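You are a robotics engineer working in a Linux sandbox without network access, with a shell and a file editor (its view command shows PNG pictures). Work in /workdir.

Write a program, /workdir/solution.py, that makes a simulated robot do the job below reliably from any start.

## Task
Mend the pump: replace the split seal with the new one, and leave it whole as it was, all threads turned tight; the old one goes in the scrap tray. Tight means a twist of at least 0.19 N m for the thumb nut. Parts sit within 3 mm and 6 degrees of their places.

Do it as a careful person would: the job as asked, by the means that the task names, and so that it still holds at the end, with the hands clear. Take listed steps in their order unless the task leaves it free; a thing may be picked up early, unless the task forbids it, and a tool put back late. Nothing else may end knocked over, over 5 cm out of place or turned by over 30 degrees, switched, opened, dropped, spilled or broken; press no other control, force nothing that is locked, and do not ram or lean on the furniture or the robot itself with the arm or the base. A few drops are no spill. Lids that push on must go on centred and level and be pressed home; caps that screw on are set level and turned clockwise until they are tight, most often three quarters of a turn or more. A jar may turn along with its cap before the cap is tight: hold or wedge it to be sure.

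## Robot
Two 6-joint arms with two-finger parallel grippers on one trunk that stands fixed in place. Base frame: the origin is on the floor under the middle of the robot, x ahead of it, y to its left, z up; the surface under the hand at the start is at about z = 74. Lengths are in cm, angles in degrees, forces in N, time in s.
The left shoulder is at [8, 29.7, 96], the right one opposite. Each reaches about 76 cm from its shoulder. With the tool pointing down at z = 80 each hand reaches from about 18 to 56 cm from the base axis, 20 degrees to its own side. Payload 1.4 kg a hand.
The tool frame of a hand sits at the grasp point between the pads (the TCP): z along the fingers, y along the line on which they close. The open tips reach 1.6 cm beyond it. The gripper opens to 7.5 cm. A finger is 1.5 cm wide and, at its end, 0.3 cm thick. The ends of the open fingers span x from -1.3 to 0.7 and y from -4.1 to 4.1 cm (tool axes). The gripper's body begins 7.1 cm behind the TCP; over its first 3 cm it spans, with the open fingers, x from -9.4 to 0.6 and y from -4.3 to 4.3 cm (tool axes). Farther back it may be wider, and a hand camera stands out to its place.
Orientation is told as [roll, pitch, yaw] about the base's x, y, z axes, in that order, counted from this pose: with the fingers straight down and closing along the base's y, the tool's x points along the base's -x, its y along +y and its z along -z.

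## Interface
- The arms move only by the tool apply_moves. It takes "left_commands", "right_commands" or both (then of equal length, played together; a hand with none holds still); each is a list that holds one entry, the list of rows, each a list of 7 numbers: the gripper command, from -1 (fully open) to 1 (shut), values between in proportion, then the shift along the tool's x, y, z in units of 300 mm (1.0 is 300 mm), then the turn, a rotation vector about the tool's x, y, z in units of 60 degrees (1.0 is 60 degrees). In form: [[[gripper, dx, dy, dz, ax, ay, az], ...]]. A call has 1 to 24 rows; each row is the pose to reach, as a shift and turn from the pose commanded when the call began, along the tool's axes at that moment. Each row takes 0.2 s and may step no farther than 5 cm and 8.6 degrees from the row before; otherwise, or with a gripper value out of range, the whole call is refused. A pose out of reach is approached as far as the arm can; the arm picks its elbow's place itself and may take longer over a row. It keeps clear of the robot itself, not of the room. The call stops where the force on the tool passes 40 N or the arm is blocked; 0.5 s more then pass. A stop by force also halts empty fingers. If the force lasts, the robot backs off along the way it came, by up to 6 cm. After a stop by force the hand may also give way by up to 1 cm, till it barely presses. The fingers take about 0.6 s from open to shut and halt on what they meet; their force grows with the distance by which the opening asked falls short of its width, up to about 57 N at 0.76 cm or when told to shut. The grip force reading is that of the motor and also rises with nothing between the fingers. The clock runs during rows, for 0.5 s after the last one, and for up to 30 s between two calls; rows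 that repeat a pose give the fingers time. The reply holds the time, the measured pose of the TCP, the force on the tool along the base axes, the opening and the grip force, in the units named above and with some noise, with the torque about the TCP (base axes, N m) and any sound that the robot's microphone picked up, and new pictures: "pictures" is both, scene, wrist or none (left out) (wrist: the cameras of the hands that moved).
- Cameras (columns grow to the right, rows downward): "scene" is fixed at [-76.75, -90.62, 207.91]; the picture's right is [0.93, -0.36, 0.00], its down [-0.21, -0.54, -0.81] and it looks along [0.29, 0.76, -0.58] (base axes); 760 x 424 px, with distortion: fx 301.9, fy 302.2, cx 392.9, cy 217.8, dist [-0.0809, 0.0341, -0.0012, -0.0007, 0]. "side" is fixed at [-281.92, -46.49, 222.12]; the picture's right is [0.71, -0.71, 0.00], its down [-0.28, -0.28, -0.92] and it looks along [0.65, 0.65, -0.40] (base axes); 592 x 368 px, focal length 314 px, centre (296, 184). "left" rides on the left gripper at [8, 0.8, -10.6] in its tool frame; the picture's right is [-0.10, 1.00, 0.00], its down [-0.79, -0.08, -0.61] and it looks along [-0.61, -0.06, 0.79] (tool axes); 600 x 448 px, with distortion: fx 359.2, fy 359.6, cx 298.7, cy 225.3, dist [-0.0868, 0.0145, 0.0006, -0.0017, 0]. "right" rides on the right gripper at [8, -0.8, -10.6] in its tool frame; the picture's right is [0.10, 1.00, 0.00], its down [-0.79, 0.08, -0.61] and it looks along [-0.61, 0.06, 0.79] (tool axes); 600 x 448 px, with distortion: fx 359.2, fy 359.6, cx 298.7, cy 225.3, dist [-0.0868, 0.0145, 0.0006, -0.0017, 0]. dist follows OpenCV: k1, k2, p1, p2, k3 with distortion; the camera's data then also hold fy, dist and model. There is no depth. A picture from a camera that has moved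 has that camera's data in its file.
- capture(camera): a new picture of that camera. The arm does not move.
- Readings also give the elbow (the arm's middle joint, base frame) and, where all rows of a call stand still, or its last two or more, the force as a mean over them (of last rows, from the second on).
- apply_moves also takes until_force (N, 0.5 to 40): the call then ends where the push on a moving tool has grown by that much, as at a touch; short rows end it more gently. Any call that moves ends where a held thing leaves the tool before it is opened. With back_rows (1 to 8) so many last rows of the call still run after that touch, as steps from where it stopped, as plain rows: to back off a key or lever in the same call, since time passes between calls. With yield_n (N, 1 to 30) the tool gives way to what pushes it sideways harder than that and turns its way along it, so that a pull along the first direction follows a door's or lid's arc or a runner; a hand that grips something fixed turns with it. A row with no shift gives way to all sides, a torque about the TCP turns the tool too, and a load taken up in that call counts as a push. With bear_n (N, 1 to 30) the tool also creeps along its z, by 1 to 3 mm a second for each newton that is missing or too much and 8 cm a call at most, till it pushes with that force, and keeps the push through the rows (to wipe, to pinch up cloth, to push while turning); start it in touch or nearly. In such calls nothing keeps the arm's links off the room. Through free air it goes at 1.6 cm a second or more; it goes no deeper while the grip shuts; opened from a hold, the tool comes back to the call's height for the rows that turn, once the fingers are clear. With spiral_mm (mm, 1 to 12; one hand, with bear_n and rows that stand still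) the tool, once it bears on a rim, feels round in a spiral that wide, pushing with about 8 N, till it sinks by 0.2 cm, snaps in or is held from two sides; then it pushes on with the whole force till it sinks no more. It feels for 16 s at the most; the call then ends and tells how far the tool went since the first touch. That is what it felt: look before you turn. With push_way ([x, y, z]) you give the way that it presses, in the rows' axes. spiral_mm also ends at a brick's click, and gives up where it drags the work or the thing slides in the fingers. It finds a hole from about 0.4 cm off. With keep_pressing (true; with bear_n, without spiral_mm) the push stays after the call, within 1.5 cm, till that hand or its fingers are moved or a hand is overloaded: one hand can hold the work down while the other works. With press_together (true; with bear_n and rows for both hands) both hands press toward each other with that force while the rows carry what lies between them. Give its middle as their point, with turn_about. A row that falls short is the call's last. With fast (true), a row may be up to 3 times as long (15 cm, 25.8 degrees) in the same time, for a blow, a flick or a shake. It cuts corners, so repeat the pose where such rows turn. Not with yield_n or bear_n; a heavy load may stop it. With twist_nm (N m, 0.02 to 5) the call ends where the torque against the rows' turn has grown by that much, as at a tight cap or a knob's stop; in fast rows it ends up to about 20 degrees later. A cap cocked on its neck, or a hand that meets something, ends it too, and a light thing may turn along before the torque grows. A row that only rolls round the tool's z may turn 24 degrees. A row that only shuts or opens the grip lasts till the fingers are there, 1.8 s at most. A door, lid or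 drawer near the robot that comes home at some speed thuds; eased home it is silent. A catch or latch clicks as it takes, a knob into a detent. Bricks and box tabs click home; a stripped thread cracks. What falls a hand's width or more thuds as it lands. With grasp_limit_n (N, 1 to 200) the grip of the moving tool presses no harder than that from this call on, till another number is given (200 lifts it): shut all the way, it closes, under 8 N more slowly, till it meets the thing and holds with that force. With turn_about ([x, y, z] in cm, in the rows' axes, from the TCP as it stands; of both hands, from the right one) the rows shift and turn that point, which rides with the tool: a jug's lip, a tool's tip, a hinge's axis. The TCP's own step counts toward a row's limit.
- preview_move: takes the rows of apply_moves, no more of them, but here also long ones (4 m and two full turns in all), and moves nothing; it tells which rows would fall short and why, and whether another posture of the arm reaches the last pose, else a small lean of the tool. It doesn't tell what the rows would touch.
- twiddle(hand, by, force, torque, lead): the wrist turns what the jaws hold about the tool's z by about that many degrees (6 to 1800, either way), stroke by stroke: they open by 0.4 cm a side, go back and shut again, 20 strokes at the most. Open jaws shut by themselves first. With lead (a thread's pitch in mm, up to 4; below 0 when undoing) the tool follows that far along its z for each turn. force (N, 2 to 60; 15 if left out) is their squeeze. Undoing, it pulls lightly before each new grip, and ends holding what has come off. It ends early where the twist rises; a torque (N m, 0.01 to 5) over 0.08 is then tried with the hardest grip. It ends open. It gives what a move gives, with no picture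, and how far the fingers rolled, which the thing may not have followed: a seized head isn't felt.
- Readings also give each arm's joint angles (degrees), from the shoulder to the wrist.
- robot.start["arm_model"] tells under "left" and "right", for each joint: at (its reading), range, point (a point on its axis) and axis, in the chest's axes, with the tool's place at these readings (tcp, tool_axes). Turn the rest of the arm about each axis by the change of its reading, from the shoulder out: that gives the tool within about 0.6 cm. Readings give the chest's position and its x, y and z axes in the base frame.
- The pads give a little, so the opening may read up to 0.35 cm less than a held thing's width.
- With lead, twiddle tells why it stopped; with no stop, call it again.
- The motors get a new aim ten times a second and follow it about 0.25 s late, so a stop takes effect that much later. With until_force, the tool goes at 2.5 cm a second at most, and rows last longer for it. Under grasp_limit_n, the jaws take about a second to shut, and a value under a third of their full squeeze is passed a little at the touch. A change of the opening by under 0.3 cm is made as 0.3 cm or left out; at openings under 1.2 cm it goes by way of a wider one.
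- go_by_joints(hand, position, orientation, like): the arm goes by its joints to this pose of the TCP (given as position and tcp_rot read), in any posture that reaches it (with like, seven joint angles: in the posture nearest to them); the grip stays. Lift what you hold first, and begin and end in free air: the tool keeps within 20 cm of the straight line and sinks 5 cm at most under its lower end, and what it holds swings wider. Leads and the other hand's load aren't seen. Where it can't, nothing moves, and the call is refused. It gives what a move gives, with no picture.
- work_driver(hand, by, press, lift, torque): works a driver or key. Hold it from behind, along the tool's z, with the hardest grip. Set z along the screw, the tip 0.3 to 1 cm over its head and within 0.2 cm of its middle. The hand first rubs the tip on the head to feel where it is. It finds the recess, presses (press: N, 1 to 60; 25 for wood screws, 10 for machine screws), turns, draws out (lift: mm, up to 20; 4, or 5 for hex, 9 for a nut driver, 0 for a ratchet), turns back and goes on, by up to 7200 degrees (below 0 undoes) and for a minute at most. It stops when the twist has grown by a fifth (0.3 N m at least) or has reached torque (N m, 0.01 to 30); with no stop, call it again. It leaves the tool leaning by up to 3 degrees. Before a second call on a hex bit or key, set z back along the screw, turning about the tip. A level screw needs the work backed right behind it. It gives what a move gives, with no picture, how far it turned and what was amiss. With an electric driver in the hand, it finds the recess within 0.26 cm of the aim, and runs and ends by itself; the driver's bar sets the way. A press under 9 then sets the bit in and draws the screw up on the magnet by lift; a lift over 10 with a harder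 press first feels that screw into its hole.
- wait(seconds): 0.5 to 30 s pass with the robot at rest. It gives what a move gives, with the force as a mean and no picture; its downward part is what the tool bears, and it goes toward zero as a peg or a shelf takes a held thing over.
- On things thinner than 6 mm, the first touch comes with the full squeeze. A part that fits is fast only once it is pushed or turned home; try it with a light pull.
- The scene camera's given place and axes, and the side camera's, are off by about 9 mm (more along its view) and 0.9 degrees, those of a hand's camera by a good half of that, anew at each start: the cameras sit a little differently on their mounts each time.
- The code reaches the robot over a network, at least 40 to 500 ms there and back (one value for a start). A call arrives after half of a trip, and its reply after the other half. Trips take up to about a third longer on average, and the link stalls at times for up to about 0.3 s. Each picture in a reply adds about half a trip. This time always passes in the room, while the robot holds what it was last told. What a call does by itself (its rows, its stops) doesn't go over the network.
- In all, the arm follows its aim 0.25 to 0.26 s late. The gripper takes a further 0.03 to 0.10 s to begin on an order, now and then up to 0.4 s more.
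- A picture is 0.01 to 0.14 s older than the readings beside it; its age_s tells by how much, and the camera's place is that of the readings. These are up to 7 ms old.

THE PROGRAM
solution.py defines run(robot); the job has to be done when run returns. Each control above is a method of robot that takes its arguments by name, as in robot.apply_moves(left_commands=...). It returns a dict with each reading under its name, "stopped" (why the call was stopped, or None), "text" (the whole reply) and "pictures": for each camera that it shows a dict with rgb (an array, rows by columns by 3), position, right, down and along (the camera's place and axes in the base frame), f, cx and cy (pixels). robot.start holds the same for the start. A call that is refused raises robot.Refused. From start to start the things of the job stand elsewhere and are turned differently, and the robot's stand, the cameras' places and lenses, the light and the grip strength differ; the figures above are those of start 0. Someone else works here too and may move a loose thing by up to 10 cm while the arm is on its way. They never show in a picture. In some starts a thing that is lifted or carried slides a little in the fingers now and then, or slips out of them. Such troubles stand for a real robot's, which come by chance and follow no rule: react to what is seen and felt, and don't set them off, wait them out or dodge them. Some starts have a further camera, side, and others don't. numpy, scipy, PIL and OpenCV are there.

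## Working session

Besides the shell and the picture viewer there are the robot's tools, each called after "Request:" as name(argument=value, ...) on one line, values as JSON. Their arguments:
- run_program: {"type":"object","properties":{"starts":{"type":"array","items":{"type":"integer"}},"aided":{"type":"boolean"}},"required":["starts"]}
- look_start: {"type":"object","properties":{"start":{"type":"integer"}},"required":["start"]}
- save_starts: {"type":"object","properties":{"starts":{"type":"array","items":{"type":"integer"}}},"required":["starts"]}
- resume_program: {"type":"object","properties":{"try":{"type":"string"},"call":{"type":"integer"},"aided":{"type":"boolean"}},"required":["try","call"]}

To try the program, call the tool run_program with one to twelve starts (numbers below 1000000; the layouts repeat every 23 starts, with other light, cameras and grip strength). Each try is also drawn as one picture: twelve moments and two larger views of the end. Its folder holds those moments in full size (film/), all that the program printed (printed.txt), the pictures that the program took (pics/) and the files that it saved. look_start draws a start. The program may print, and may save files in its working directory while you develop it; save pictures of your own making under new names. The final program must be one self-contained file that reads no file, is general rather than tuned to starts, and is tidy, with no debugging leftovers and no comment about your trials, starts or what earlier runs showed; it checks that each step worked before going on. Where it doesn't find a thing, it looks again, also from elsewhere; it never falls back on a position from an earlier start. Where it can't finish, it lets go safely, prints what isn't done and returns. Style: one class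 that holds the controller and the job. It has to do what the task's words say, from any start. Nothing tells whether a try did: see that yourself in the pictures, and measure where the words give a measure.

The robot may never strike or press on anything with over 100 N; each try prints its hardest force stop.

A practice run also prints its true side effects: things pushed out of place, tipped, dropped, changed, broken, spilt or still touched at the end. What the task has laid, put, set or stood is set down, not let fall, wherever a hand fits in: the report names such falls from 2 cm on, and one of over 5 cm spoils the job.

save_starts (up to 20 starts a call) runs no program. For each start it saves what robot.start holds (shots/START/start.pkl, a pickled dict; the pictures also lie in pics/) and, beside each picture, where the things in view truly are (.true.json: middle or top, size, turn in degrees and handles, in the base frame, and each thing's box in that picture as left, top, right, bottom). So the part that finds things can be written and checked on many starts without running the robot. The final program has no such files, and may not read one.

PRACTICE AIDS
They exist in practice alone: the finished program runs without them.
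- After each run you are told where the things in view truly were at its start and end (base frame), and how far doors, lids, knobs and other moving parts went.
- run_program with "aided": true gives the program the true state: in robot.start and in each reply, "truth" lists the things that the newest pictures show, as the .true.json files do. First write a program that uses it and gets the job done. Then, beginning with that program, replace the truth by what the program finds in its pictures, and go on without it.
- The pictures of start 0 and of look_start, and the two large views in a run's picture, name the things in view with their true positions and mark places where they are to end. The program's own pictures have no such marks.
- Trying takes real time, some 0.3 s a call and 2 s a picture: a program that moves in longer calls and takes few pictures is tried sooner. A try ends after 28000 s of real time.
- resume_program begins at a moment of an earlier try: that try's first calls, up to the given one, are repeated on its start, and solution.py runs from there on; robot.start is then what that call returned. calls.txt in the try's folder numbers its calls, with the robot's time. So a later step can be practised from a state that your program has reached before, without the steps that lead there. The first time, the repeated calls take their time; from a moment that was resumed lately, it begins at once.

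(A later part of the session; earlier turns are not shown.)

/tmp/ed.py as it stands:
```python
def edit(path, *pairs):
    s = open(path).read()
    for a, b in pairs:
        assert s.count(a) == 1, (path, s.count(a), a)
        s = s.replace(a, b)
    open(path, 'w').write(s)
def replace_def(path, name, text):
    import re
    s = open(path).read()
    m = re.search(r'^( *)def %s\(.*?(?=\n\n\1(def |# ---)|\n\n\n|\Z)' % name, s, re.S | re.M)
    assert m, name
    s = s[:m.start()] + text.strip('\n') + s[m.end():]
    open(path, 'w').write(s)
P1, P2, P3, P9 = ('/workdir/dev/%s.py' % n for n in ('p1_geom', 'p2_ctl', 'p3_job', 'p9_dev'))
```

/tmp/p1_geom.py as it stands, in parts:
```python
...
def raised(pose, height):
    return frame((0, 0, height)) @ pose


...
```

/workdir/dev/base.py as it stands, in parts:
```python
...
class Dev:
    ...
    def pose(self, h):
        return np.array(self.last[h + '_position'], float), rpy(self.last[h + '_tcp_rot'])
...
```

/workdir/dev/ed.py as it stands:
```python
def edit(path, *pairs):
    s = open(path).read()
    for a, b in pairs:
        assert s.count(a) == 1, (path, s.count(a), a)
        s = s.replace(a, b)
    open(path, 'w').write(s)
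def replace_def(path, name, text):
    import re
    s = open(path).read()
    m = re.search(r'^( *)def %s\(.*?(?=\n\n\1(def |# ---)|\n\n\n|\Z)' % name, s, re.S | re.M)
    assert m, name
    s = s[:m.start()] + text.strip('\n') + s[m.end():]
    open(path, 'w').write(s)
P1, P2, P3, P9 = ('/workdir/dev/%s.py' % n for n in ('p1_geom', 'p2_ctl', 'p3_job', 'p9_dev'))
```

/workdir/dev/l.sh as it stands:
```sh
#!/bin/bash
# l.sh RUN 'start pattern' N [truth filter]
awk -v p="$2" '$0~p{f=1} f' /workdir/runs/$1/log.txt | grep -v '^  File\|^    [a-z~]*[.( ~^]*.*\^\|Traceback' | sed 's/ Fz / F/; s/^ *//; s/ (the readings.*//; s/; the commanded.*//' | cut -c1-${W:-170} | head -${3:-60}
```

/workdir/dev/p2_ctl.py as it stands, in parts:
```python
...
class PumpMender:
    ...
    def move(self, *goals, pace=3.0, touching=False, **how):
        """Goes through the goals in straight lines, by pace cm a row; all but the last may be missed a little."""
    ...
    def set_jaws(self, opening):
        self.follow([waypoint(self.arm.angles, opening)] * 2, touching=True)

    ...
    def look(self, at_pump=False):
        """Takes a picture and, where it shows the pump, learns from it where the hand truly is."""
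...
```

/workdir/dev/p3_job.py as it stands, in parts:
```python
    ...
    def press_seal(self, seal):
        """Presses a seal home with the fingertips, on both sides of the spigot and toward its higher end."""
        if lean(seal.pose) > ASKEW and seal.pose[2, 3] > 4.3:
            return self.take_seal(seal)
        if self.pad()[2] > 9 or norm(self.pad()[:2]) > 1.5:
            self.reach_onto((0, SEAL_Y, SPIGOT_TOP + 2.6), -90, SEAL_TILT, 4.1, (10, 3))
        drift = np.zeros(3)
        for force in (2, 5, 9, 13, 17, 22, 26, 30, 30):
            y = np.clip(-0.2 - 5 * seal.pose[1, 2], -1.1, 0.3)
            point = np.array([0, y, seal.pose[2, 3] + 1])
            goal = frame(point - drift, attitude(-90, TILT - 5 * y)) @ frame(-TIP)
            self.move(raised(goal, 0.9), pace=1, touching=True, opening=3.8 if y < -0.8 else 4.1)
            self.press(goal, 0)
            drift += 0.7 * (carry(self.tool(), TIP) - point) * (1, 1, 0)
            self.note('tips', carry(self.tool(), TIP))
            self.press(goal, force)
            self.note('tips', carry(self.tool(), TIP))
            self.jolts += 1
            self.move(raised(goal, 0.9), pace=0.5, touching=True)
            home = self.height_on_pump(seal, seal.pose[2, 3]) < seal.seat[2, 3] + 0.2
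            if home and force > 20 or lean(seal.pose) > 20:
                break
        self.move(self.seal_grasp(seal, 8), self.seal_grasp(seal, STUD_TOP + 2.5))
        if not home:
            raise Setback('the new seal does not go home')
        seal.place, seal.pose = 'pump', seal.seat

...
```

Request:
run_program(starts=[7,6,8,11,12,13,16,17], aided=true)

```text
start 7: the program ran to its end; ended at 501 s after 254 calls; force stops 0; side effects: none; picture: runs/045_start7/film.png
truly, at the start (base frame, cm): new seal middle [46.4, -9.7, 75.3], turned -166.0 degrees; pump cylinder middle [49.0, 6.0, 82.2], turned -90.0 degrees; pump piston middle [49.0, 6.0, 85.0], turned -90.0 degrees; stroke spacer middle [49.0, 6.0, 82.2], turned -90.0 degrees; guide bush middle [49.0, 6.0, 86.0], turned -90.0 degrees; pump yoke middle [49.0, 6.0, 86.9], turned -90.0 degrees; thumb nut middle [49.0, 10.5, 88.2], turned -90.0 degrees; thumb nut middle [49.0, 1.5, 88.2], turned -90.0 degrees; split seal middle [49.0, 6.0, 78.5], turned -90.0 degrees; scrap tray top [58.0, -20.5, 75.2], turned -90.0 degrees; valve block middle [49.0, 6.0, 81.8], turned -90.0 degrees; service board middle [49.0, 6.0, 74.4], turned -90.0 degrees; scrap tray middle [58.0, -20.5, 76.2], turned -90.0 degrees
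truly, at the end (base frame, cm): new seal middle [48.8, 5.6, 79.6], turned -172.0 degrees; pump cylinder middle [40.8, 18.9, 78.0], turned -90.0 degrees; pump piston middle [40.8, 18.9, 80.7], turned -90.0 degrees; stroke spacer middle [40.8, 18.9, 77.9], turned -90.0 degrees; guide bush middle [40.7, 18.9, 81.8], turned -91.0 degrees; pump yoke middle [50.0, 23.1, 75.3], turned -90.0 degrees; thumb nut middle [40.2, 32.9, 75.6], turned -50.0 degrees; thumb nut middle [39.8, 27.0, 75.6], turned -82.0 degrees; split seal middle [39.3, -2.1, 75.3], turned -46.0 degrees; scrap tray top [58.0, -20.5, 75.2], turned -90.0 degrees; valve block middle [48.9, 5.9, 81.8], turned -90.0 degrees; service board middle [49.0, 6.0, 74.4], turned -90.0 degrees; orange cloth middle [44.4, -42.4, 76.5], its own corners [[53.0, -39.8, 74.5], [51.2, -46.8, 74.5], [47.8, -46.5, 75.0], [38.3, -34.0, 74.5]], 26% lying open; pump leaflet middle [76.0, 1.6, 87.3], turned -91.0 degrees; cloth tray middle [46.0, -42.5, 75.2], turned -90.0 degrees; scrap tray middle [58.0, -20.5, 76.2], turned -90.0 degrees
Traceback (most recent call last):
  File "solution.py", line 1733, in run
    d.mend()
    ~~~~~~^^
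  File "solution.py", line 1620, in mend
    self.attempt(*steps[0][1:])
    ~~~~~~~~~~~~^^^^^^^^^^^^^^^
  File "solution.py", line 1682, in attempt
    r = super().attempt(*a); self.done += 1
  File "solution.py", line 1598, in attempt
    self.back_off()
    ~~~~~~~~~~~~~^^
  File "solution.py", line 1690, in back_off
    if self.fails > 2 or self.total > 7: raise RuntimeError('dev limit')
                                         ^^^^^^^^^^^^^^^^^^^^^^^^^^^^^^^
RuntimeError: dev limit

Setback: the new seal has shifted in the fingers. | Setback: the new seal slipped out of the fingers. | Setback: the new seal does not go home.

start 6: the program ran to its end; ended at 1189 s after 607 calls; force stops 0; side effects: none; picture: runs/045_start6/film.png
truly, at the start (base frame, cm): new seal middle [45.5, -0.9, 75.3], turned -94.0 degrees; pump cylinder middle [44.0, 16.0, 82.2], turned -90.0 degrees; pump piston middle [44.0, 16.0, 85.0], turned -90.0 degrees; stroke spacer middle [44.0, 16.0, 82.2], turned -90.0 degrees; guide bush middle [44.0, 16.0, 86.0], turned -90.0 degrees; pump yoke middle [44.0, 16.0, 86.9], turned -90.0 degrees; thumb nut middle [44.0, 20.5, 88.2], turned -90.0 degrees; thumb nut middle [44.0, 11.5, 88.2], turned -90.0 degrees; split seal middle [44.0, 16.0, 78.5], turned -90.0 degrees; scrap tray top [53.0, -10.5, 75.2], turned -90.0 degrees; valve block middle [44.0, 16.0, 81.8], turned -90.0 degrees; service board middle [44.0, 16.0, 74.4], turned -90.0 degrees; scrap tray middle [53.0, -10.5, 76.2], turned -90.0 degrees; orange cloth middle [39.4, -32.4, 76.5], its own corners [[48.0, -29.8, 74.5], [46.2, -36.8, 74.5], [42.8, -36.5, 75.0], [33.3, -24.0, 74.5]], 26% lying open; cloth tray middle [41.0, -32.5, 75.2], turned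 -90.0 degrees
truly, at the end (base frame, cm): new seal middle [42.2, 17.0, 78.5], turned -57.0 degrees; pump cylinder middle [42.2, 16.9, 82.2], turned -90.0 degrees; pump piston middle [42.2, 16.9, 85.0], turned -90.0 degrees; stroke spacer middle [42.2, 16.9, 82.2], turned -90.0 degrees; guide bush middle [42.2, 16.9, 86.0], turned -90.0 degrees; pump yoke middle [42.2, 16.9, 86.9], turned -93.0 degrees; thumb nut middle [42.4, 21.4, 88.2], turned -68.0 degrees; thumb nut middle [42.0, 12.4, 88.2], turned 174.0 degrees; split seal middle [53.8, -10.7, 75.7], turned -97.0 degrees; scrap tray top [53.1, -10.4, 75.2], turned -90.0 degrees; orange cloth middle [39.4, -32.4, 76.5], its own corners [[48.0, -29.8, 74.5], [46.2, -36.8, 74.5], [42.8, -36.5, 75.0], [33.3, -24.0, 74.5]], 26% lying open; cloth tray middle [41.0, -32.5, 75.2], turned -90.0 degrees; valve block middle [42.2, 16.9, 81.8], turned -92.0 degrees; service board middle [44.0, 16.0, 74.4], turned -90.0 degrees; scrap tray middle [53.1, -10.4, 76.2], turned -90.0 degrees
Setback: the new seal does not go home. | Setback: the cylinder does not go on. | The pump is mended, and the old seal lies in the scrap tray.

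start 8: the program ran to its end; ended at 583 s after 344 calls; force stops 0; side effects: pmp seal is still touched; picture: runs/045_start8/film.png
truly, at the start (base frame, cm): new seal middle [47.8, -2.8, 75.3], turned -120.0 degrees; pump cylinder middle [49.0, 11.0, 82.2], turned -90.0 degrees; pump piston middle [49.0, 11.0, 85.0], turned -90.0 degrees; stroke spacer middle [49.0, 11.0, 82.2], turned -90.0 degrees; guide bush middle [49.0, 11.0, 86.0], turned -90.0 degrees; pump yoke middle [49.0, 11.0, 86.9], turned -90.0 degrees; thumb nut middle [49.0, 15.5, 88.2], turned -90.0 degrees; thumb nut middle [49.0, 6.5, 88.2], turned -90.0 degrees; split seal middle [49.0, 11.0, 78.5], turned -90.0 degrees; scrap tray top [58.0, -15.5, 75.2], turned -90.0 degrees; valve block middle [49.0, 11.0, 81.8], turned -90.0 degrees; service board middle [49.0, 11.0, 74.4], turned -90.0 degrees; scrap tray middle [58.0, -15.5, 76.2], turned -90.0 degrees; orange cloth middle [44.4, -37.4, 76.5], its own corners [[53.0, -34.8, 74.5], [51.2, -41.8, 74.5], [47.8, -41.5, 75.0], [38.3, -29.0, 74.5]], 26% lying open; cloth tray middle [46.0, -37.5, 75.2], turned -90.0 degrees
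truly, at the end (base frame, cm): new seal middle [48.4, 11.0, 80.9], turned -115.0 degrees; pump cylinder middle [40.7, 23.9, 78.0], turned -90.0 degrees; pump yoke middle [49.7, 28.0, 75.3], turned -90.0 degrees; split seal middle [38.7, 3.1, 75.3], turned -43.0 degrees; scrap tray top [58.0, -15.5, 75.2], turned -90.0 degrees; valve block middle [48.4, 11.2, 81.8], turned -92.0 degrees; service board middle [49.0, 11.0, 74.4], turned -90.0 degrees; pump leaflet middle [75.1, 12.9, 87.3], turned -90.0 degrees; orange cloth middle [44.4, -37.4, 76.5], its own corners [[53.0, -34.8, 74.5], [51.2, -41.8, 74.5], [47.8, -41.5, 75.0], [38.3, -29.0, 74.5]], 26% lying open; scrap tray middle [58.0, -15.5, 76.2], turned -90.0 degrees; cloth tray middle [46.0, -37.5, 75.2], turned -90.0 degrees; pink mailer front wall middle [45.0, 18.7, 50.1], turned to 0.0 degrees (shut 90.0, open 0.0)
truly, parts that move: pink mailer front wall turns from 90 (shut) to 0 (open) degrees: 0 at the start, 0 to 0 on the way, 0 at the end
Traceback (most recent call last):
  File "solution.py", line 1733, in run
    d.mend()
    ~~~~~~^^
  File "solution.py", line 1620, in mend
    self.attempt(*steps[0][1:])
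    ~~~~~~~~~~~~^^^^^^^^^^^^^^^
  File "solution.py", line 1682, in attempt
    r = super().attempt(*a); self.done += 1
  File "solution.py", line 1598, in attempt
    self.back_off()
    ~~~~~~~~~~~~~^^
  File "solution.py", line 1690, in back_off
    if self.fails > 2 or self.total > 7: raise RuntimeError('dev limit')
                                         ^^^^^^^^^^^^^^^^^^^^^^^^^^^^^^^
RuntimeError: dev limit

Setback: the new seal does not go home. | Setback: the new seal does not go home. | Setback: the new seal is not seen on the pump.

start 11: the program ran to its end; ended at 1330 s after 635 calls; force stops 0; side effects: none; picture: runs/045_start11/film.png
truly, at the start (base frame, cm): new seal middle [58.4, 11.8, 75.3], turned 25.0 degrees; pump cylinder middle [49.0, 16.0, 82.2], turned -90.0 degrees; pump piston middle [49.0, 16.0, 85.0], turned -90.0 degrees; stroke spacer middle [49.0, 16.0, 82.2], turned -90.0 degrees; guide bush middle [49.0, 16.0, 86.0], turned -90.0 degrees; pump yoke middle [49.0, 16.0, 86.9], turned -90.0 degrees; thumb nut middle [49.0, 20.5, 88.2], turned -90.0 degrees; thumb nut middle [49.0, 11.5, 88.2], turned -90.0 degrees; split seal middle [49.0, 16.0, 78.5], turned -90.0 degrees; scrap tray top [58.0, -10.5, 75.2], turned -90.0 degrees; valve block middle [49.0, 16.0, 81.8], turned -90.0 degrees; service board middle [49.0, 16.0, 74.4], turned -90.0 degrees; orange cloth middle [44.4, -32.4, 76.5], its own corners [[53.0, -29.8, 74.5], [51.2, -36.8, 74.5], [47.8, -36.5, 75.0], [38.3, -24.0, 74.5]], 26% lying open; scrap tray middle [58.0, -10.5, 76.2], turned -90.0 degrees; cloth tray middle [46.0, -32.5, 75.2], turned -90.0 degrees
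truly, at the end (base frame, cm): new seal middle [48.2, 16.2, 78.5], turned -139.0 degrees; pump cylinder middle [48.3, 16.2, 82.2], turned -92.0 degrees; pump piston middle [48.2, 16.2, 85.0], turned -92.0 degrees; stroke spacer middle [48.3, 16.2, 82.2], turned -92.0 degrees; guide bush middle [48.3, 16.2, 86.0], turned -92.0 degrees; pump yoke middle [48.3, 16.2, 86.9], turned -89.0 degrees; thumb nut middle [48.2, 20.7, 88.2], turned 96.0 degrees; thumb nut middle [48.4, 11.7, 88.2], turned -60.0 degrees; split seal middle [59.0, -10.1, 75.7], turned -72.0 degrees; scrap tray top [58.3, -10.4, 75.2], turned -90.0 degrees; orange cloth middle [44.4, -32.4, 76.5], its own corners [[53.0, -29.8, 74.5], [51.2, -36.8, 74.5], [47.8, -36.5, 75.0], [38.3, -24.0, 74.5]], 26% lying open; cloth tray middle [46.0, -32.5, 75.2], turned -90.0 degrees; valve block middle [48.3, 16.2, 81.8], turned -89.0 degrees; service board middle [49.0, 16.0, 74.4], turned -90.0 degrees
truly, parts that move: pink mailer lid turns from 90 (shut) to 0 (open) degrees: -0 at the start, -0 to -0 on the way, -0 at the end; pink mailer tuck flap turns from 90 (shut) to 0 (open) degrees: -0 at the start, -0 to -0 on the way, -0 at the end
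Setback: the pump is not where it was. | The pump is mended, and the old seal lies in the scrap tray.

start 12: the program ran to its end; ended at 1017 s after 668 calls; force stops 1, the hardest at 54 N; side effects: none; picture: runs/045_start12/film.png
truly, at the start (base frame, cm): new seal middle [51.4, 5.3, 75.3], turned 146.0 degrees; pump cylinder middle [49.0, 21.0, 82.2], turned -90.0 degrees; pump piston middle [49.0, 21.0, 85.0], turned -90.0 degrees; stroke spacer middle [49.0, 21.0, 82.2], turned -90.0 degrees; guide bush middle [49.0, 21.0, 86.0], turned -90.0 degrees; pump yoke middle [49.0, 21.0, 86.9], turned -90.0 degrees; thumb nut middle [49.0, 25.5, 88.2], turned -90.0 degrees; thumb nut middle [49.0, 16.5, 88.2], turned -90.0 degrees; split seal middle [49.0, 21.0, 78.5], turned -90.0 degrees; scrap tray top [58.0, -5.5, 75.2], turned -90.0 degrees; orange cloth middle [44.4, -27.3, 76.5], its own corners [[53.0, -24.8, 74.5], [51.2, -31.8, 74.5], [47.8, -31.5, 75.0], [38.3, -19.0, 74.5]], 26% lying open; cloth tray middle [46.0, -27.5, 75.2], turned -90.0 degrees; scrap tray middle [58.0, -5.5, 76.2], turned -90.0 degrees; valve block middle [49.0, 21.0, 81.8], turned -90.0 degrees; service board middle [49.0, 21.0, 74.4], turned -90.0 degrees
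truly, at the end (base frame, cm): new seal middle [49.0, 21.1, 78.5], turned 79.0 degrees; pump cylinder middle [48.9, 21.1, 82.2], turned -90.0 degrees; pump piston middle [48.9, 21.0, 85.0], turned -90.0 degrees; stroke spacer middle [48.9, 21.1, 82.2], turned -90.0 degrees; guide bush middle [48.9, 21.1, 86.0], turned -90.0 degrees; pump yoke middle [48.9, 21.1, 86.9], turned -91.0 degrees; thumb nut middle [49.1, 25.6, 88.2], turned 62.0 degrees; thumb nut middle [48.9, 16.6, 88.2], turned -62.0 degrees; split seal middle [58.6, -5.4, 75.7], turned -44.0 degrees; scrap tray top [58.3, -5.4, 75.2], turned -90.0 degrees; orange cloth middle [44.4, -27.3, 76.5], its own corners [[53.0, -24.8, 74.5], [51.2, -31.8, 74.5], [47.8, -31.5, 75.0], [38.3, -19.0, 74.5]], 26% lying open; cloth tray middle [46.0, -27.5, 75.2], turned -90.0 degrees; valve block middle [49.0, 21.1, 81.8], turned -91.0 degrees; service board middle [49.0, 21.0, 74.4], turned -90.0 degrees
Setback: stopped in row 5 (left hand): the force on the tool passed it | Setback: the yoke does not go down. | The pump is mended, and the old seal lies in the scrap tray.

start 13: the program ran to its end; ended at 855 s after 515 calls; force stops 0; side effects: none; picture: runs/045_start13/film.png
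truly, at the start (base frame, cm): new seal middle [48.8, 1.3, 75.3], turned 8.0 degrees; pump cylinder middle [44.0, 16.0, 82.2], turned -90.0 degrees; pump piston middle [44.0, 16.0, 85.0], turned -90.0 degrees; stroke spacer middle [44.0, 16.0, 82.2], turned -90.0 degrees; guide bush middle [44.0, 16.0, 86.0], turned -90.0 degrees; pump yoke middle [44.0, 16.0, 86.9], turned -90.0 degrees; thumb nut middle [44.0, 20.5, 88.2], turned -90.0 degrees; split seal middle [44.0, 16.0, 78.5], turned -90.0 degrees; scrap tray top [53.0, -10.5, 75.2], turned -90.0 degrees; orange cloth middle [39.4, -32.3, 76.5], its own corners [[48.0, -29.8, 74.5], [46.2, -36.8, 74.5], [42.8, -36.5, 75.0], [33.3, -24.0, 74.5]], 26% lying open; cloth tray middle [41.0, -32.5, 75.2], turned -90.0 degrees; scrap tray middle [53.0, -10.5, 76.2], turned -90.0 degrees; valve block middle [44.0, 16.0, 81.8], turned -90.0 degrees; service board middle [44.0, 16.0, 74.4], turned -90.0 degrees; mailer leaflet middle [55.8, -31.1, 53.3], turned 0.0 degrees
truly, at the end (base frame, cm): new seal middle [43.9, 15.9, 78.5], turned -82.0 degrees; pump cylinder middle [43.9, 16.0, 82.2], turned -90.0 degrees; pump piston middle [44.0, 16.0, 85.0], turned -90.0 degrees; stroke spacer middle [43.9, 16.0, 82.2], turned -90.0 degrees; guide bush middle [43.9, 16.0, 86.0], turned -91.0 degrees; pump yoke middle [44.0, 16.0, 86.9], turned -90.0 degrees; thumb nut middle [44.0, 20.5, 88.2], turned 152.0 degrees; thumb nut middle [44.0, 11.5, 88.2], turned -166.0 degrees; split seal middle [53.0, -10.1, 75.7], turned 169.0 degrees; scrap tray top [53.0, -10.1, 75.2], turned -90.0 degrees; orange cloth middle [39.4, -32.3, 76.5], its own corners [[48.0, -29.8, 74.5], [46.2, -36.8, 74.5], [42.8, -36.5, 75.0],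 [33.3, -24.0, 74.5]], 26% lying open; cloth tray middle [41.0, -32.5, 75.2], turned -90.0 degrees; valve block middle [44.0, 16.0, 81.8], turned -90.0 degrees; service board middle [44.0, 16.0, 74.4], turned -90.0 degrees; scrap tray middle [53.0, -10.1, 76.2], turned -90.0 degrees
truly, parts that move: pink mailer front wall turns from 90 (shut) to 0 (open) degrees: 0 at the start, 0 to 0 on the way, 0 at the end; pink mailer back wall turns from 90 (shut) to 0 (open) degrees: -0 at the start, -0 to -0 on the way, -0 at the end; pink mailer left outer wall turns from 90 (shut) to 0 (open) degrees: -0 at the start, -0 to -0 on the way, -0 at the end; pink mailer left inner wall turns from 90 (shut) to 0 (open) degrees: 0 at the start, 0 to 0 on the way, 0 at the end; pink mailer lid turns from 90 (shut) to 0 (open) degrees: -0 at the start, -0 to -0 on the way, -0 at the end
Setback: the pump is not where it was. | The pump is mended, and the old seal lies in the scrap tray.

start 16: the program ran to its end; ended at 962 s after 574 calls; force stops 0; side effects: none; picture: runs/045_start16/film.png
truly, at the start (base frame, cm): new seal middle [54.1, 8.4, 75.3], turned -90.0 degrees; pump cylinder middle [44.0, 16.0, 82.2], turned -90.0 degrees; pump piston middle [44.0, 16.0, 85.0], turned -90.0 degrees; stroke spacer middle [44.0, 16.0, 82.2], turned -90.0 degrees; guide bush middle [44.0, 16.0, 86.0], turned -90.0 degrees; pump yoke middle [44.0, 16.0, 86.9], turned -90.0 degrees; thumb nut middle [44.0, 20.5, 88.2], turned -90.0 degrees; thumb nut middle [44.0, 11.5, 88.2], turned -90.0 degrees; split seal middle [44.0, 16.0, 78.5], turned -90.0 degrees; scrap tray top [53.0, -10.5, 75.2], turned -90.0 degrees; orange cloth middle [39.4, -32.3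, 76.5], its own corners [[48.0, -29.8, 74.5], [46.2, -36.8, 74.5], [42.8, -36.5, 75.0], [33.3, -24.0, 74.5]], 26% lying open; cloth tray middle [41.0, -32.5, 75.2], turned -90.0 degrees; scrap tray middle [53.0, -10.5, 76.2], turned -90.0 degrees; valve block middle [44.0, 16.0, 81.8], turned -90.0 degrees; service board middle [44.0, 16.0, 74.4], turned -90.0 degrees; mailer leaflet middle [55.8, -31.1, 53.3], turned 0.0 degrees
truly, at the end (base frame, cm): new seal middle [43.7, 16.2, 78.5], turned -20.0 degrees; pump cylinder middle [43.7, 16.1, 82.2], turned -90.0 degrees; pump piston middle [43.6, 16.1, 85.0], turned -90.0 degrees; stroke spacer middle [43.6, 16.1, 82.2], turned -90.0 degrees; guide bush middle [43.7, 16.1, 86.0], turned -90.0 degrees; pump yoke middle [43.7, 16.1, 86.9], turned -90.0 degrees; thumb nut middle [43.7, 20.6, 88.2], turned 121.0 degrees; thumb nut middle [43.7, 11.6, 88.2], turned 179.0 degrees; split seal middle [53.8, -10.3, 75.7], turned -34.0 degrees; scrap tray top [53.1, -10.4, 75.2], turned -90.0 degrees; orange cloth middle [39.4, -32.3, 76.5], its own corners [[48.0, -29.8, 74.5], [46.2, -36.8, 74.5], [42.8, -36.5, 75.0], [33.3, -24.0, 74.5]], 26% lying open; cloth tray middle [41.0, -32.5, 75.2], turned -90.0 degrees; valve block middle [43.7, 16.1, 81.8], turned -90.0 degrees; service board middle [44.0, 16.0, 74.4], turned -90.0 degrees; scrap tray middle [53.1, -10.4, 76.2], turned -90.0 degrees
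truly, parts that move: pink mailer front wall turns from 90 (shut) to 0 (open) degrees: 0 at the start, 0 to 0 on the way, 0 at the end; pink mailer right front ear turns from 90 (shut) to 0 (open) degrees: -0 at the start, -0 to -0 on the way, -0 at the end
Setback: the new seal does not go home. | The pump is mended, and the old seal lies in the scrap tray.

start 17: the program ran to its end; ended at 847 s after 449 calls; force stops 0; side effects: none; picture: runs/045_start17/film.png
truly, at the start (base frame, cm): new seal middle [47.8, -4.9, 75.3], turned 38.0 degrees; pump cylinder middle [39.0, 6.0, 82.2], turned -90.0 degrees; pump piston middle [39.0, 6.0, 85.0], turned -90.0 degrees; stroke spacer middle [39.0, 6.0, 82.2], turned -90.0 degrees; guide bush middle [39.0, 6.0, 86.0], turned -90.0 degrees; pump yoke middle [39.0, 6.0, 86.9], turned -90.0 degrees; thumb nut middle [39.0, 10.5, 88.2], turned -90.0 degrees; thumb nut middle [39.0, 1.5, 88.2], turned -90.0 degrees; split seal middle [39.0, 6.0, 78.5], turned -90.0 degrees; scrap tray top [48.0, -20.5, 75.2], turned -90.0 degrees; valve block middle [39.0, 6.0, 81.8], turned -90.0 degrees; service board middle [39.0, 6.0, 74.4], turned -90.0 degrees; scrap tray middle [48.0, -20.5, 76.2], turned -90.0 degrees; orange cloth middle [34.4, -42.3, 76.5], its own corners [[43.0, -39.8, 74.5], [41.2, -46.8, 74.5], [37.8, -46.5, 75.0], [28.3, -34.0, 74.5]], 26% lying open; cloth tray middle [36.0, -42.5, 75.2], turned -90.0 degrees; pump leaflet middle [65.9, 7.4, 87.3], turned -91.0 degrees
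truly, at the end (base frame, cm): new seal middle [39.0, 6.1, 78.5], turned 32.0 degrees; pump cylinder middle [39.0, 6.1, 82.2], turned -91.0 degrees; pump piston middle [38.9, 6.0, 85.0], turned -91.0 degrees; stroke spacer middle [38.9, 6.1, 82.2], turned -91.0 degrees; guide bush middle [39.0, 6.0, 86.0], turned -91.0 degrees; pump yoke middle [39.0, 6.1, 86.9], turned -91.0 degrees; thumb nut middle [39.0, 10.5, 88.2], turned 175.0 degrees; thumb nut middle [39.0, 1.5, 88.2], turned -61.0 degrees; split seal middle [49.2, -20.6, 75.7], turned 167.0 degrees; scrap tray top [48.8, -20.4, 75.2], turned -90.0 degrees; orange cloth middle [34.4, -42.3, 76.5], its own corners [[43.0, -39.8, 74.5], [41.2, -46.8, 74.5], [37.8, -46.5, 75.0], [28.3, -34.0, 74.5]], 26% lying open; cloth tray middle [36.0, -42.5, 75.2], turned -90.0 degrees; scrap tray middle [48.8, -20.4, 76.2], turned -90.0 degrees; valve block middle [39.0, 6.0, 81.8], turned -90.0 degrees; service board middle [39.0, 6.0, 74.4], turned -90.0 degrees
truly, parts that move: pink mailer left inner wall turns from 90 (shut) to 0 (open) degrees: 0 at the start, 0 to 0 on the way, 0 at the end; pink mailer right outer wall turns from 90 (shut) to 0 (open) degrees: -0 at the start, -0 to -0 on the way, -0 at the end
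The pump is mended, and the old seal lies in the scrap tray.
```

```bash
cd /workdir; cat > dev/pr.sh <<'E'
#!/bin/bash
for r in "$@"; do echo "== $r"; W=200 /workdir/dev/l.sh $r '>> new seal: hand' 2000 | awk '/>> cylinder/{exit} /^>>/{print $1,$4,$6,$8} /^Setb/{print} /^tips/{printf "(%s %s %s %s) ", $2,$3,$4,$5; next} /^new seal/{printf " => xy %s %s z %s rx %s ry %s q %s\n", $3,$4,$5,$6,$7,$9} /^on pump/{print}' | head -${N:-14}; done
E
chmod +x dev/pr.sh; dev/pr.sh 045_start{8,6,16,11,12,13,17}
```

```text
== 045_start8
>> hand pump 180
 => xy -0.02 -0.07 z 5.01 rx 0.12 ry -0.66 q 0.77
>> loose pump 202
(0.1 -0.28 6.2 F1.4) (0.1 -0.14 5.9 F-0.1)  => xy -0.08 0.04 z 4.09 rx 8.02 ry -3.67 q 0.19
on pump new seal -0.16 -0.29 4.57 26.48 -15.14 -1.94 0.56 98 F-1.5 w 4.11 v83 r0.42/299
Setback: the new seal does not go home.
>> loose pump 211
 => xy -0.07 0.02 z 3.95 rx 7.68 ry -3.97 q 0.17
on pump new seal -0.13 -0.23 4.52 26.76 -14.86 -2.04 0.68 103 F0.8 w 7.03 v88 r0.45/338
 => xy -0.07 -0.01 z 3.88 rx 8.1 ry -3.57 q 0.14
on pump new seal -0.25 -0.33 4.47 23.75 -17.45 -1.08 0.7 96 F1.6 w 6.96 v92 r0.48/297
>> hand pump 241
>> board pump 248
>> hand pump 257
== 045_start6
>> hand pump 179
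 => xy 0.01 -0.04 z 4.95 rx 0.4 ry 0.31 q 0.81
>> loose pump 199
(0.23 -0.24 6.15 F1.4) (-0.11 -0.1 5.74 F1.1)  => xy -0.19 -0.06 z 4.48 rx 12 ry -22.33 q 0.64
Setback: the new seal does not go home.
>> loose pump 208
 => xy -0.19 -0.03 z 4.47 rx 11.72 ry -22.37 q 0.66
>> hand pump 226
>> board pump 234
>> hand pump 243
 => xy 0.05 -0.09 z 4.93 rx 2.53 ry 1.48 q 0.74
>> loose pump 271
(0.16 -0.11 6.07 F0.8) (0.09 0.11 5.89 F3.0)  => xy -0.1 -0.11 z 4.84 rx 2.18 ry -1.47 q 0.71
(-0.15 0.06 5.91 F1.9) (-0.21 0.21 5.78 F6.1)  => xy -0.1 -0.07 z 4.85 rx 2.72 ry -1.08 q 0.72
== 045_start16
>> hand pump 177
 => xy 0 -0.01 z 4.73 rx -1.85 ry 0.29 q 0.76
>> loose pump 195
(0.28 -0.45 5.8 F1.1) (0.14 -0.3 5.42 F1.9)  => xy -0.27 -0.05 z 4.61 rx 10.27 ry -19.37 q 0.58
Setback: the new seal does not go home.
>> loose pump 204
 => xy -0.11 0.07 z 4.22 rx 8.43 ry -1.79 q 0.25
on pump new seal -0.29 -0.23 4.44 9.39 -19.2 1.68 0.78 111 F1.3 w 6.95 v83 r0.56/350
>> hand pump 222
>> board pump 230
>> hand pump 239
 => xy -0.01 -0.04 z 4.73 rx -2.93 ry 0.49 q 0.78
>> loose pump 259
(0.4 -0.52 5.98 F1.6) (0.25 -0.42 5.73 F2.6)  => xy -0.11 -0.02 z 4.68 rx -3 ry -0.89 q 0.75
== 045_start11
>> hand pump 203
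 => xy -0.21 -0.01 z 4.62 rx -9 ry -10.35 q 0.31
on pump new seal -0.04 0.02 4.44 -9.13 -22.89 1.51 0.67 113 F-1.5 w 6.15 v89 r0.44/271
>> loose pump 221
 => xy -0.13 0.02 z 4.24 rx -1.87 ry -12.26 q 0.29
on pump new seal -0.04 0.12 4.37 -9.94 -23.01 1.66 0.72 119 F1.3 w 6.97 v93 r0.50/308
 => xy 0 0 z 3.86 rx 0.27 ry 0.36 q 0.21
on pump new seal -0.29 0.1 4.48 4.66 -28.6 -1.13 0.7 106 F0.4 w 6.97 v97 r0.51/384
 => xy 0.04 0 z 4.11 rx -8.04 ry 0.87 q 0.2
on pump new seal -0.31 0 4.47 -1.98 -28.97 0.47 0.73 101 F1.1 w 7.04 v101 r0.54/373
Setback: the pump is not where it was.
>> loose pump 264
 => xy -0.03 -0.01 z 4.16 rx -3.34 ry 3.32 q 0.17
on pump new seal -0.4 -0.01 4.43 -8.43 -27.7 2.05 0.73 114 F0.6 w 7.04 v109 r0.51/346
== 045_start12
>> hand pump 177
 => xy -0.05 -0.14 z 4.81 rx 11.12 ry -2.74 q 0.83
>> loose pump 197
(-0.02 0.08 5.98 F1.8) (0.03 0.37 5.93 F2.2)  => xy -0.06 -0.06 z 4.78 rx 10.66 ry -2.73 q 0.75
(0.1 0.35 6.01 F1.3) (0.01 0.49 5.82 F5.1)  => xy -0.06 -0.02 z 4.74 rx 10.49 ry -2.36 q 0.77
(0.06 0.17 6.04 F1.3) (-0.01 0.53 5.71 F9.0)  => xy -0.08 -0.08 z 4.76 rx 10.72 ry -1.97 q 0.74
(-0.04 0.37 5.9 F0.9) (-0.22 0.66 5.62 F12.9)  => xy -0.09 -0.07 z 4.74 rx 10.83 ry -1.82 q 0.76
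(-0.05 0.33 5.89 F3.0) (-0.15 0.61 5.52 F18.6)  => xy -0.05 -0.05 z 4.73 rx 11.43 ry -0.91 q 0.76
(0.12 0.4 5.87 F1.8) (-0.29 0.56 5.22 F20.3)  => xy -0.02 0 z 4.59 rx 14.83 ry -0.57 q 0.79
(-0.22 0.32 5.8 F2.5) (-0.64 0.72 5 F25.8)  => xy -0.03 -0.05 z 4.59 rx 15.08 ry -0.57 q 0.8
(0.1 0.17 5.8 F4.0) Setback: stopped in row 5 (left hand): the force on the tool passed its limit at 54 N
>> loose pump 238
 => xy -0.03 0.01 z 3.72 rx -5.71 ry 0.09 q 0.73
 => xy -0.01 -0.1 z 4.08 rx -2.57 ry -0.43 q 0.74
== 045_start13
>> hand pump 174
 => xy -0.04 -0.11 z 4.8 rx 0.75 ry -0.72 q 0.78
>> loose pump 192
(0.17 -0.27 5.99 F2.3) (0.26 -0.19 5.86 F3.5)  => xy -0.1 -0.08 z 4.77 rx 2.1 ry -0.48 q 0.75
(-0.29 0.11 5.88 F2.3) (-0.25 0.26 5.8 F7.3)  => xy -0.11 -0.08 z 4.79 rx 2.58 ry -0.16 q 0.73
(0.13 0.05 5.83 F4.7) (0.09 0.17 5.28 F9.4)  => xy -0.07 -0.08 z 4.27 rx -7.15 ry 0.76 q 0.75
(0.06 -1.02 5.46 F2.4) (0 -0.77 4.66 F10.2)  => xy -0.04 0.06 z 3.81 rx 6.94 ry -0.63 q 0.77
(0.04 0.43 4.96 F2.3) (-0.08 0.56 4.15 F16.4)  => xy -0.06 -0.06 z 3.21 rx 0.76 ry -0.2 q 0.7
(-0.02 0 4.26 F3.4) (-0.27 0.18 4.02 F24.2)  => xy -0.06 -0.05 z 3.19 rx -0.08 ry -0.74 q 0.69
== 045_start17
>> hand pump 178
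 => xy -0.05 -0.12 z 4.94 rx 1.98 ry -0.63 q 0.79
>> loose pump 200
(0.12 -0.13 6.2 F1.6) (0.05 0.05 5.95 F1.6)  => xy -0.08 -0.05 z 4.84 rx 0.77 ry -0.46 q 0.74
(0.06 -0.03 5.92 F2.1) (0.05 0.1 5.83 F6.3)  => xy -0.07 0.01 z 4.82 rx 1.23 ry -0.3 q 0.76
(0.06 -0.14 5.99 F1.4) (-0.08 -0.05 5.55 F8.3)  => xy -0.08 0 z 4.56 rx 4.76 ry -0.24 q 0.75
(-0.14 0.22 5.69 F2.6) (-0.16 0.54 5.1 F13.5)  => xy -0.06 -0.03 z 4.26 rx -6.45 ry -0.74 q 0.71
(-0.01 -0.8 5.42 F1.3) (-0.13 -0.62 4.6 F14.0)  => xy -0.03 0.08 z 3.85 rx 5.17 ry -0.1 q 0.74
(0.11 0.36 4.96 F2.2) (-0.15 0.81 4.2 F20.8)  => xy -0.04 -0.04 z 3.55 rx -6.52 ry -0.76 q 0.7
(-0.06 -0.84 4.68 F2.1) (-0.47 -0.24 3.73 F24.3)  => xy -0.04 0.03 z 3.21 rx 0.63 ry 0.04 q 0.75
```

```bash
cd /workdir && python3 - <<'E'
exec(open('/workdir/dev/ed.py').read())
edit(P3,("y = np.clip(-0.2 - 5 * seal.pose[1, 2], -1.1, 0.3)","y = np.clip(-0.2 - 5 * seal.pose[1, 2], -1.1, 0.8)"),
("""            self.move(raised(goal, 0.9), pace=1, touching=True, opening=3.8 if y < -0.8 else 4.1)
""","""            self.move(raised(goal, 1.0), pace=1, touching=True)
            self.set_jaws(3.8 if abs(y + 0.15) > 0.65 else 4.1)
            self.look(True)
"""))
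E
W=120 dev/l.sh 045_start11 '>> new seal: hand' 62 | sed 's/; cylin.*; block/; block/'; echo; W=120 dev/l.sh 045_start7 '>> new seal: hand' 50 | sed 's/; cylin.*; block/; block/'
```

```text
>> new seal: hand -> pump call 203 t 477.3 left
sits 19.34 0.19 0.01 1.36 F-1.5 w 4.86 v80 X0.53/85
held -0.24 -0.04 15.33 -0.12 0.54 -89.43 0.88 F0.6 w 4.86 v81 r0.55/314
sits 19.44 0.19 0.01 1.36 F0.6 w 4.86 v81 r0.55/314
held -0.09 0.27 8.84 -0.26 0.41 -89.92 0.78 F1.5 w 4.86 v82 r0.55/328
sits 19.49 0.21 0.01 1.35 F1.5 w 4.86 v82 r0.55/328
held 0.03 0.03 6.09 0.41 0.81 -90.04 0.73 F1.2 w 4.86 v83 r0.48/313
line 0.33 -0.14 0 1.09 F1.2 w 4.86 v83 r0.48/313
held 0.36 -0.09 6.16 0.65 0.1 -90.01 0.74 F-1.4 w 4.86 v84 r0.47/295
line 0.02 -0.02 0 1.16 F-1.4 w 4.86 v84 r0.47/295
held 0.06 -0.02 5.42 0.23 0.88 -90 0.72 F1.1 w 4.86 v85 r0.50/277
held -0.1 0.11 5.19 0.06 1.18 -89.97 0.71 F-0.2 w 4.86 v86 r0.46/285
held -0.22 0.17 5.01 -0.25 1.18 -89.93 0.7 F0.8 w 4.86 v87 r0.52/263
held -0.21 0.12 5 0.35 0.4 -89.76 0.72 F2.7 w 4.86 v88 r0.49/259
new seal -0.21 -0.01 4.62 -9 -10.35 -0.83 0.31 F-1.5 w 6.15 v89 r0.44/271
on pump new seal -0.04 0.02 4.44 -9.13 -22.89 1.51 0.67 113 F-1.5 w 6.15 v89 r0.44/271
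truth new -0.2,0.1,4.8 t25; cylin -8.2,12.8,3.2; pisto -8.2,12.8,6.2 t1; yoke 0.7,17.1,0.5 y-90; nut -9.1,26.7,0.8; nut 
>> new seal: loose -> pump call 221 t 505.7 left
new seal -0.13 0.02 4.24 -1.87 -12.26 0 0.29 F1.3 w 6.97 v93 r0.50/308
on pump new seal -0.04 0.12 4.37 -9.94 -23.01 1.66 0.72 119 F1.3 w 6.97 v93 r0.50/308
[call 234 stopped: stopped in row 5 (left hand): the held thing left the tool
left on pump 0.16 F-1.3 w 4.25 v96 r0.50/381
new seal 0 0 3.86 0.27 0.36 0 0.21 F0.4 w 6.97 v97 r0.51/384
on pump new seal -0.29 0.1 4.48 4.66 -28.6 -1.13 0.7 106 F0.4 w 6.97 v97 r0.51/384
[call 247 stopped: stopped in row 7 (left hand): the held thing left the tool
left on pump 0.64 F0.1 w 4.15 v100 r0.57/377
new seal 0.04 0 4.11 -8.04 0.87 0.07 0.2 F1.1 w 7.04 v101 r0.54/373
on pump new seal -0.31 0 4.47 -1.98 -28.97 0.47 0.73 101 F1.1 w 7.04 v101 r0.54/373
[call 259 stopped: stopped in row 8 (left hand): the held thing left the tool
v104 reg False q 0.21 n 373 step [ 0.17  0.06  0.03 -0.    0.04 -0.56]
v104 reg False q 0.29 n 355 step [ 0.32 -0.04  0.04  0.19 -0.2  -2.19]
strained -0.37 0.07 0.02 1.04 0.75 1.66 0.27 F-1.2 w 4.35 v104 X0.29/355
Setback: the pump is not where it was.
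truth new -0.6,0.1,4.9 t29; cylin -7.6,12.6,3.2; pisto -7.6,12.6,6.2 t1; yoke 1.3,16.9,0.5 y-90; nut -8.5,26.5,0.8; nut 
truth new -0.6,0.1,4.9 t29; cylin -7.6,12.6,3.2; pisto -7.6,12.6,6.2 t1; yoke 1.3,16.9,0.5 y-90; nut -8.5,26.5,0.8; nut 
>> new seal: loose -> pump call 264 t 591.6 left
new seal -0.03 -0.01 4.16 -3.34 3.32 0 0.17 F0.6 w 7.04 v109 r0.51/346
on pump new seal -0.4 -0.01 4.43 -8.43 -27.7 2.05 0.73 114 F0.6 w 7.04 v109 r0.51/346
[call 277 stopped: stopped in row 5 (left hand): the held thing left the tool
left on pump 0 F-1.4 w 4.25 v112 r0.46/379
held -0.97 0.25 9.77 15.17 -28.72 -84.92 0.65 F-1.4 w 4.25 v113 r0.53/323
truth new -1.1,0.2,16.3 t29; cylin -7.6,12.6,3.2; pisto -7.6,12.6,6.2 t1; yoke 1.3,16.9,0.5 y-90; nut -8.5,26.5,0.8; nut
>> new seal: hand -> pump call 282 t 624.6 left
sits 25.55 0.5 -0.19 0.12 F-2.4 w 4.25 v113 r0.53/323
v114 reg False q 0.51 n 92 step [ 0.09  0.18 -0.47  0.33  0.16  0.12]
held -2.44 -14.12 3.17 10.06 -6.46 -60.56 0.69 F1.6 w 4.25 v114 X0.51/92
locate new seal -2.72 -14.35 0.27 0.04 0.04 -60.47 0.87 146 F-1.6 w 6.73 v115 X0.50/77
truth new -1.9,-14.2,0.5; cylin -7.6,12.6,3.2; pisto -7.6,12.6,6.2 t1; yoke 1.3,16.9,0.5 y-90; nut -8.5,26.5,0.8; nut -8
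>> new seal: board -> pump call 289 t 637.4 left
locate new seal -2.67 -14.39 0.16 0.09 0.07 -60.47 0.87 146 F-0.4 w 7.34 v116 X0.42/116
locate new seal -2.79 -14.45 0.06 0.03 0.16 -60.47 0.87 143 F1.4 w 7.34 v117 X0.50/101
pick -0.36 0.11 -1.75 F1.4 w 7.34 v117 X0.50/101
locate new seal -2.77 -14.43 0.06 0.06 0.19 -60.47 0.88 142 F1.4 w 7.34 v118 X0.44/103
pick -0.03 -0.1 -0.04 F1.4 w 7.34 v118 X0.44/103
held -2.46 -14.54 2.54 -0.33 -0.8 -50.32 0.88 F-1.5 w 4.86 v119 X0.39/109
truth new -1.7,-14.3,2.8 t1; cylin -7.6,12.6,3.2; pisto -7.6,12.6,6.2 t1; yoke 1.3,16.9,0.5 y-90; nut -8.5,26.5,0.8; nut
>> new seal: hand -> pump call 298 t 651.2 left
sits 20.02 0.21 0.01 1 F-1.5 w 4.86 v119 X0.39/109
held 0.07 0.07 15.48 0.13 0.13 -90 0.89 F0.5 w 4.86 v120 r0.57/318
sits 19.96 0.21 0.01 1 F0.5 w 4.86 v120 r0.57/318
held -0.11 0.01 9.05 0.06 -0.07 -89.99 0.74 F0.9 w 4.86 v121 r0.57/313
sits 19.92 0.22 0.01 1 F0.9 w 4.86 v121 r0.57/313

>> new seal: hand -> pump call 211 t 429.8 left
sits 29.5 0.31 0.01 1.24 F-3.6 w 4.84 v85 X0.51/103
held -1.69 -13.85 3.06 -0.12 0.13 -12.46 0.9 F0.5 w 4.84 v86 r0.41/238
locate new seal -1.73 -13.93 -0.04 -0.07 0.23 -12.2 0.88 142 F-2.0 w 6.73 v87 r0.40/246
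truth new -1.9,-14,0.5; cylin -8.1,13,3.2; pisto -8.1,13,5.9 t1; yoke 1.1,17.2,0.5 y-90; nut -8.7,27,0.8; nut -9.1,21.1,
>> new seal: board -> pump call 219 t 441.3 left
locate new seal -1.8 -13.98 0.02 0.09 0.13 -12.2 0.89 144 F1.7 w 7.35 v88 X0.59/129
locate new seal -1.98 -14.19 0.02 0.09 0.12 -12.2 0.88 144 F1.4 w 7.35 v89 X0.58/125
pick 0.08 -0.29 -1.37 F1.4 w 7.35 v89 X0.58/125
locate new seal -1.97 -14.22 0.06 0.03 0.06 -12.19 0.89 141 F6.2 w 7.35 v90 X0.51/123
pick 0.22 -0.39 0.02 F6.2 w 7.35 v90 X0.51/123
locate new seal -1.99 -14.23 0.1 0 0.03 -12.19 0.89 142 F-0.1 w 7.35 v91 X0.51/116
pick 0.01 -0.17 -0.07 F-0.1 w 7.35 v91 X0.51/116
held -1.54 -14.04 2.8 -0.24 -0.1 -57.14 0.88 F-1.0 w 4.86 v92 X0.56/119
truth new -1.7,-14.2,3 t1; cylin -8.1,13,3.2; pisto -8.1,13,5.9 t1; yoke 1.1,17.2,0.5 y-90; nut -8.7,27,0.8; nut -9.1,21
>> new seal: hand -> pump call 230 t 456.0 left
sits 20.2 0.27 0 1.4 F-1.0 w 4.86 v92 X0.56/119
held 0.11 -0.16 15.83 0.07 -0.41 -89.79 0.87 F1.9 w 4.86 v93 r0.58/321
sits 20.58 0.33 -0.01 1.61 F1.9 w 4.86 v93 r0.58/321
Setback: the new seal has shifted in the fingers.
truth new 0.1,-0.4,16.2 t1; cylin -8.1,13,3.2; pisto -8.1,13,5.9 t1; yoke 1.1,17.2,0.5 y-90; nut -8.7,27,0.8; nut -9.1,2
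[call 233] heard: thud
held 0.07 -0.18 16.86 0.02 -0.3 -89.57 0.23 F-1.1 w 4.82 v95 r0.59/314
truth new -0.1,-0.3,4.8 t26; cylin -8.1,13,3.2; pisto -8.1,13,5.9 t1; yoke 1.1,17.2,0.5 y-90; nut -8.7,27,0.8; nut -9.1,
>> new seal: hand -> pump call 235 t 461.7 left
sits 20.58 0.33 -0.01 1.61 F-1.1 w 4.82 v95 r0.59/314
Setback: the new seal slipped out of the fingers.
truth new -0.1,-0.3,4.8 t26; cylin -8.1,13,3.2; pisto -8.1,13,5.9 t1; yoke 1.1,17.2,0.5 y-90; nut -8.7,27,0.8; nut -9.1,
truth new -0.1,-0.3,4.8 t26; cylin -8.1,13,3.2; pisto -8.1,13,5.9 t1; yoke 1.1,17.2,0.5 y-90; nut -8.7,27,0.8; nut -9.1,
>> new seal: None -> pump call 242 t 475.4 left
on pump new seal 0.08 -0.04 4.26 26.12 -3.84 0.64 0.84 114 F-1.7 w 7.5 v99 r0.62/402
truth new -0.1,-0.3,4.8 t26; cylin -8.1,13,3.2; pisto -8.1,13,5.9 t1; yoke 1.1,17.2,0.5 y-90; nut -8.7,27,0.8; nut -9.1,
>> new seal: loose -> pump call 244 t 478.0 left
tips 0.11 0.24 5.65 F5.0 w 4.11 v101 r0.58/379
tips 0.14 0.3 5.6 F5.7 w 4.12 v101 r0.58/379
new seal -0.02 0 4.09 14.19 -0.94 0.08 0.19 F-0.8 w 4.1 v102 r0.54/371
on pump new seal -0.02 -0.27 4.27 25.03 -4.67 0.85 0.77 84 F-0.8 w 4.1 v102 r0.54/371
Setback: the new seal does not go home.
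d.mend()
self.attempt(*steps[0][1:])
r = super().attempt(*a); self.done += 1
self.back_off()
if self.fails > 2 or self.total > 7: raise RuntimeError('dev limit')
RuntimeError: dev limit

truth new -0.1,-0.3,4.8 t26; cylin -8.1,13,3.2; pisto -8.1,13,5.9 t1; yoke 1.1,17.2,0.5 y-90; nut -8.7,27,0.8; nut -9.1,
```

```bash
cd /workdir && for r in 036_start{4,9,14} 041_start{1,15,10,3,5} 045_start{6,8,12,13,16,17}; do echo -n "$r: "; W=200 dev/l.sh $r '>> new seal: hand' 200 | awk '/^line/{s=""; next} /^held/{s=s sprintf("(%s %s %s|%d %d) ", $2,$3,$4,$5,$6)} /^new seal/{printf "%s => z %s rx %d ry %d\n", s,$5,$6,$7; exit}'; done
```

```text
036_start4: (0.09 0.05 5.15|0 1) (0.1 0.04 5.04|0 1) (0.02 0.07 4.91|0 1) (0.04 0.13 4.91|0 1)  => z 4.86 rx 1 ry 0
036_start9: (0.02 0 5.14|0 1) (-0.03 0.05 4.93|2 1) (-0.06 0.04 4.91|2 1) (-0.02 0.05 4.87|2 1)  => z 4.95 rx 2 ry 0
036_start14: (0.21 -0.02 5.27|0 0) (0.1 0.01 5.01|0 0) (0.02 0.03 4.83|0 1) (0.03 0.06 4.82|-1 0)  => z 4.82 rx 0 ry 0
041_start1: (0.11 -0.05 5.36|0 0) (-0.05 0.01 4.91|0 1) (-0.05 0.02 4.88|0 1) (-0.04 0.04 4.79|0 1)  => z 4.71 rx 0 ry -1
041_start15: (0.01 -0.1 5.07|0 0) (0 -0.11 5.07|0 0) (-0.08 -0.1 4.87|0 0) (-0.03 -0.13 4.78|0 0)  => z 4.81 rx 1 ry 0
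041_start10: (0.02 -0.03 5.15|0 0) (-0.06 0.01 4.9|2 3) (-0.07 0.09 4.94|2 3) (-0.05 0.02 4.9|2 3) (-0.02 0.03 4.89|2 2)  => z 4.86 rx 3 ry 0
041_start3: (0.04 -0.04 5.05|0 0) (-0.03 0 4.91|2 2) (0.04 0.08 4.99|2 2) (-0.01 0.03 4.91|2 2) (0 0.11 4.9|2 3)  => z 4.92 rx 3 ry 0
041_start5: (0.01 -0.01 5.42|0 0) (-0.14 0.06 5.06|3 3) (-0.1 0.17 5.12|1 1) (-0.1 0.11 4.97|1 1) (-0.06 0.15 4.98|2 1)  => z 5.02 rx 1 ry 0
045_start6: (0.07 -0.02 5.15|0 0) (-0.01 0.05 4.99|0 0) (-0.01 0.05 4.98|0 1) (-0.02 0.04 4.97|0 1)  => z 4.95 rx 0 ry 0
045_start8: (0.05 -0.07 5.41|0 0) (-0.1 -0.07 5.13|0 0) (-0.09 -0.02 4.97|0 0) (-0.07 -0.03 4.93|0 0)  => z 5.01 rx 0 ry 0
045_start12: (0.01 -0.07 5.26|0 0) (-0.03 -0.06 5.09|0 1) (-0.11 -0.14 4.67|8 6) (-0.07 -0.12 4.71|10 6) (-0.07 -0.12 4.64|10 6)  => z 4.81 rx 11 ry -2
045_start13: (0.03 -0.12 5.23|0 0) (-0.06 -0.05 4.91|0 0) (-0.04 0 4.89|0 0) (-0.04 0.04 4.87|0 0)  => z 4.8 rx 0 ry 0
045_start16: (0.09 0.03 5.12|0 1) (-0.04 0.05 4.76|-1 0) (-0.06 -0.04 4.72|-1 0) (-0.03 -0.03 4.72|-1 -1)  => z 4.73 rx -1 ry 0
045_start17: (-0.03 -0.02 5.25|0 0) (-0.1 0.03 5.07|0 1) (-0.09 0.05 5.03|1 1) (-0.07 0.03 4.98|2 1) (-0.04 0.09 5.04|2 1)  => z 4.94 rx 1 ry 0
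```

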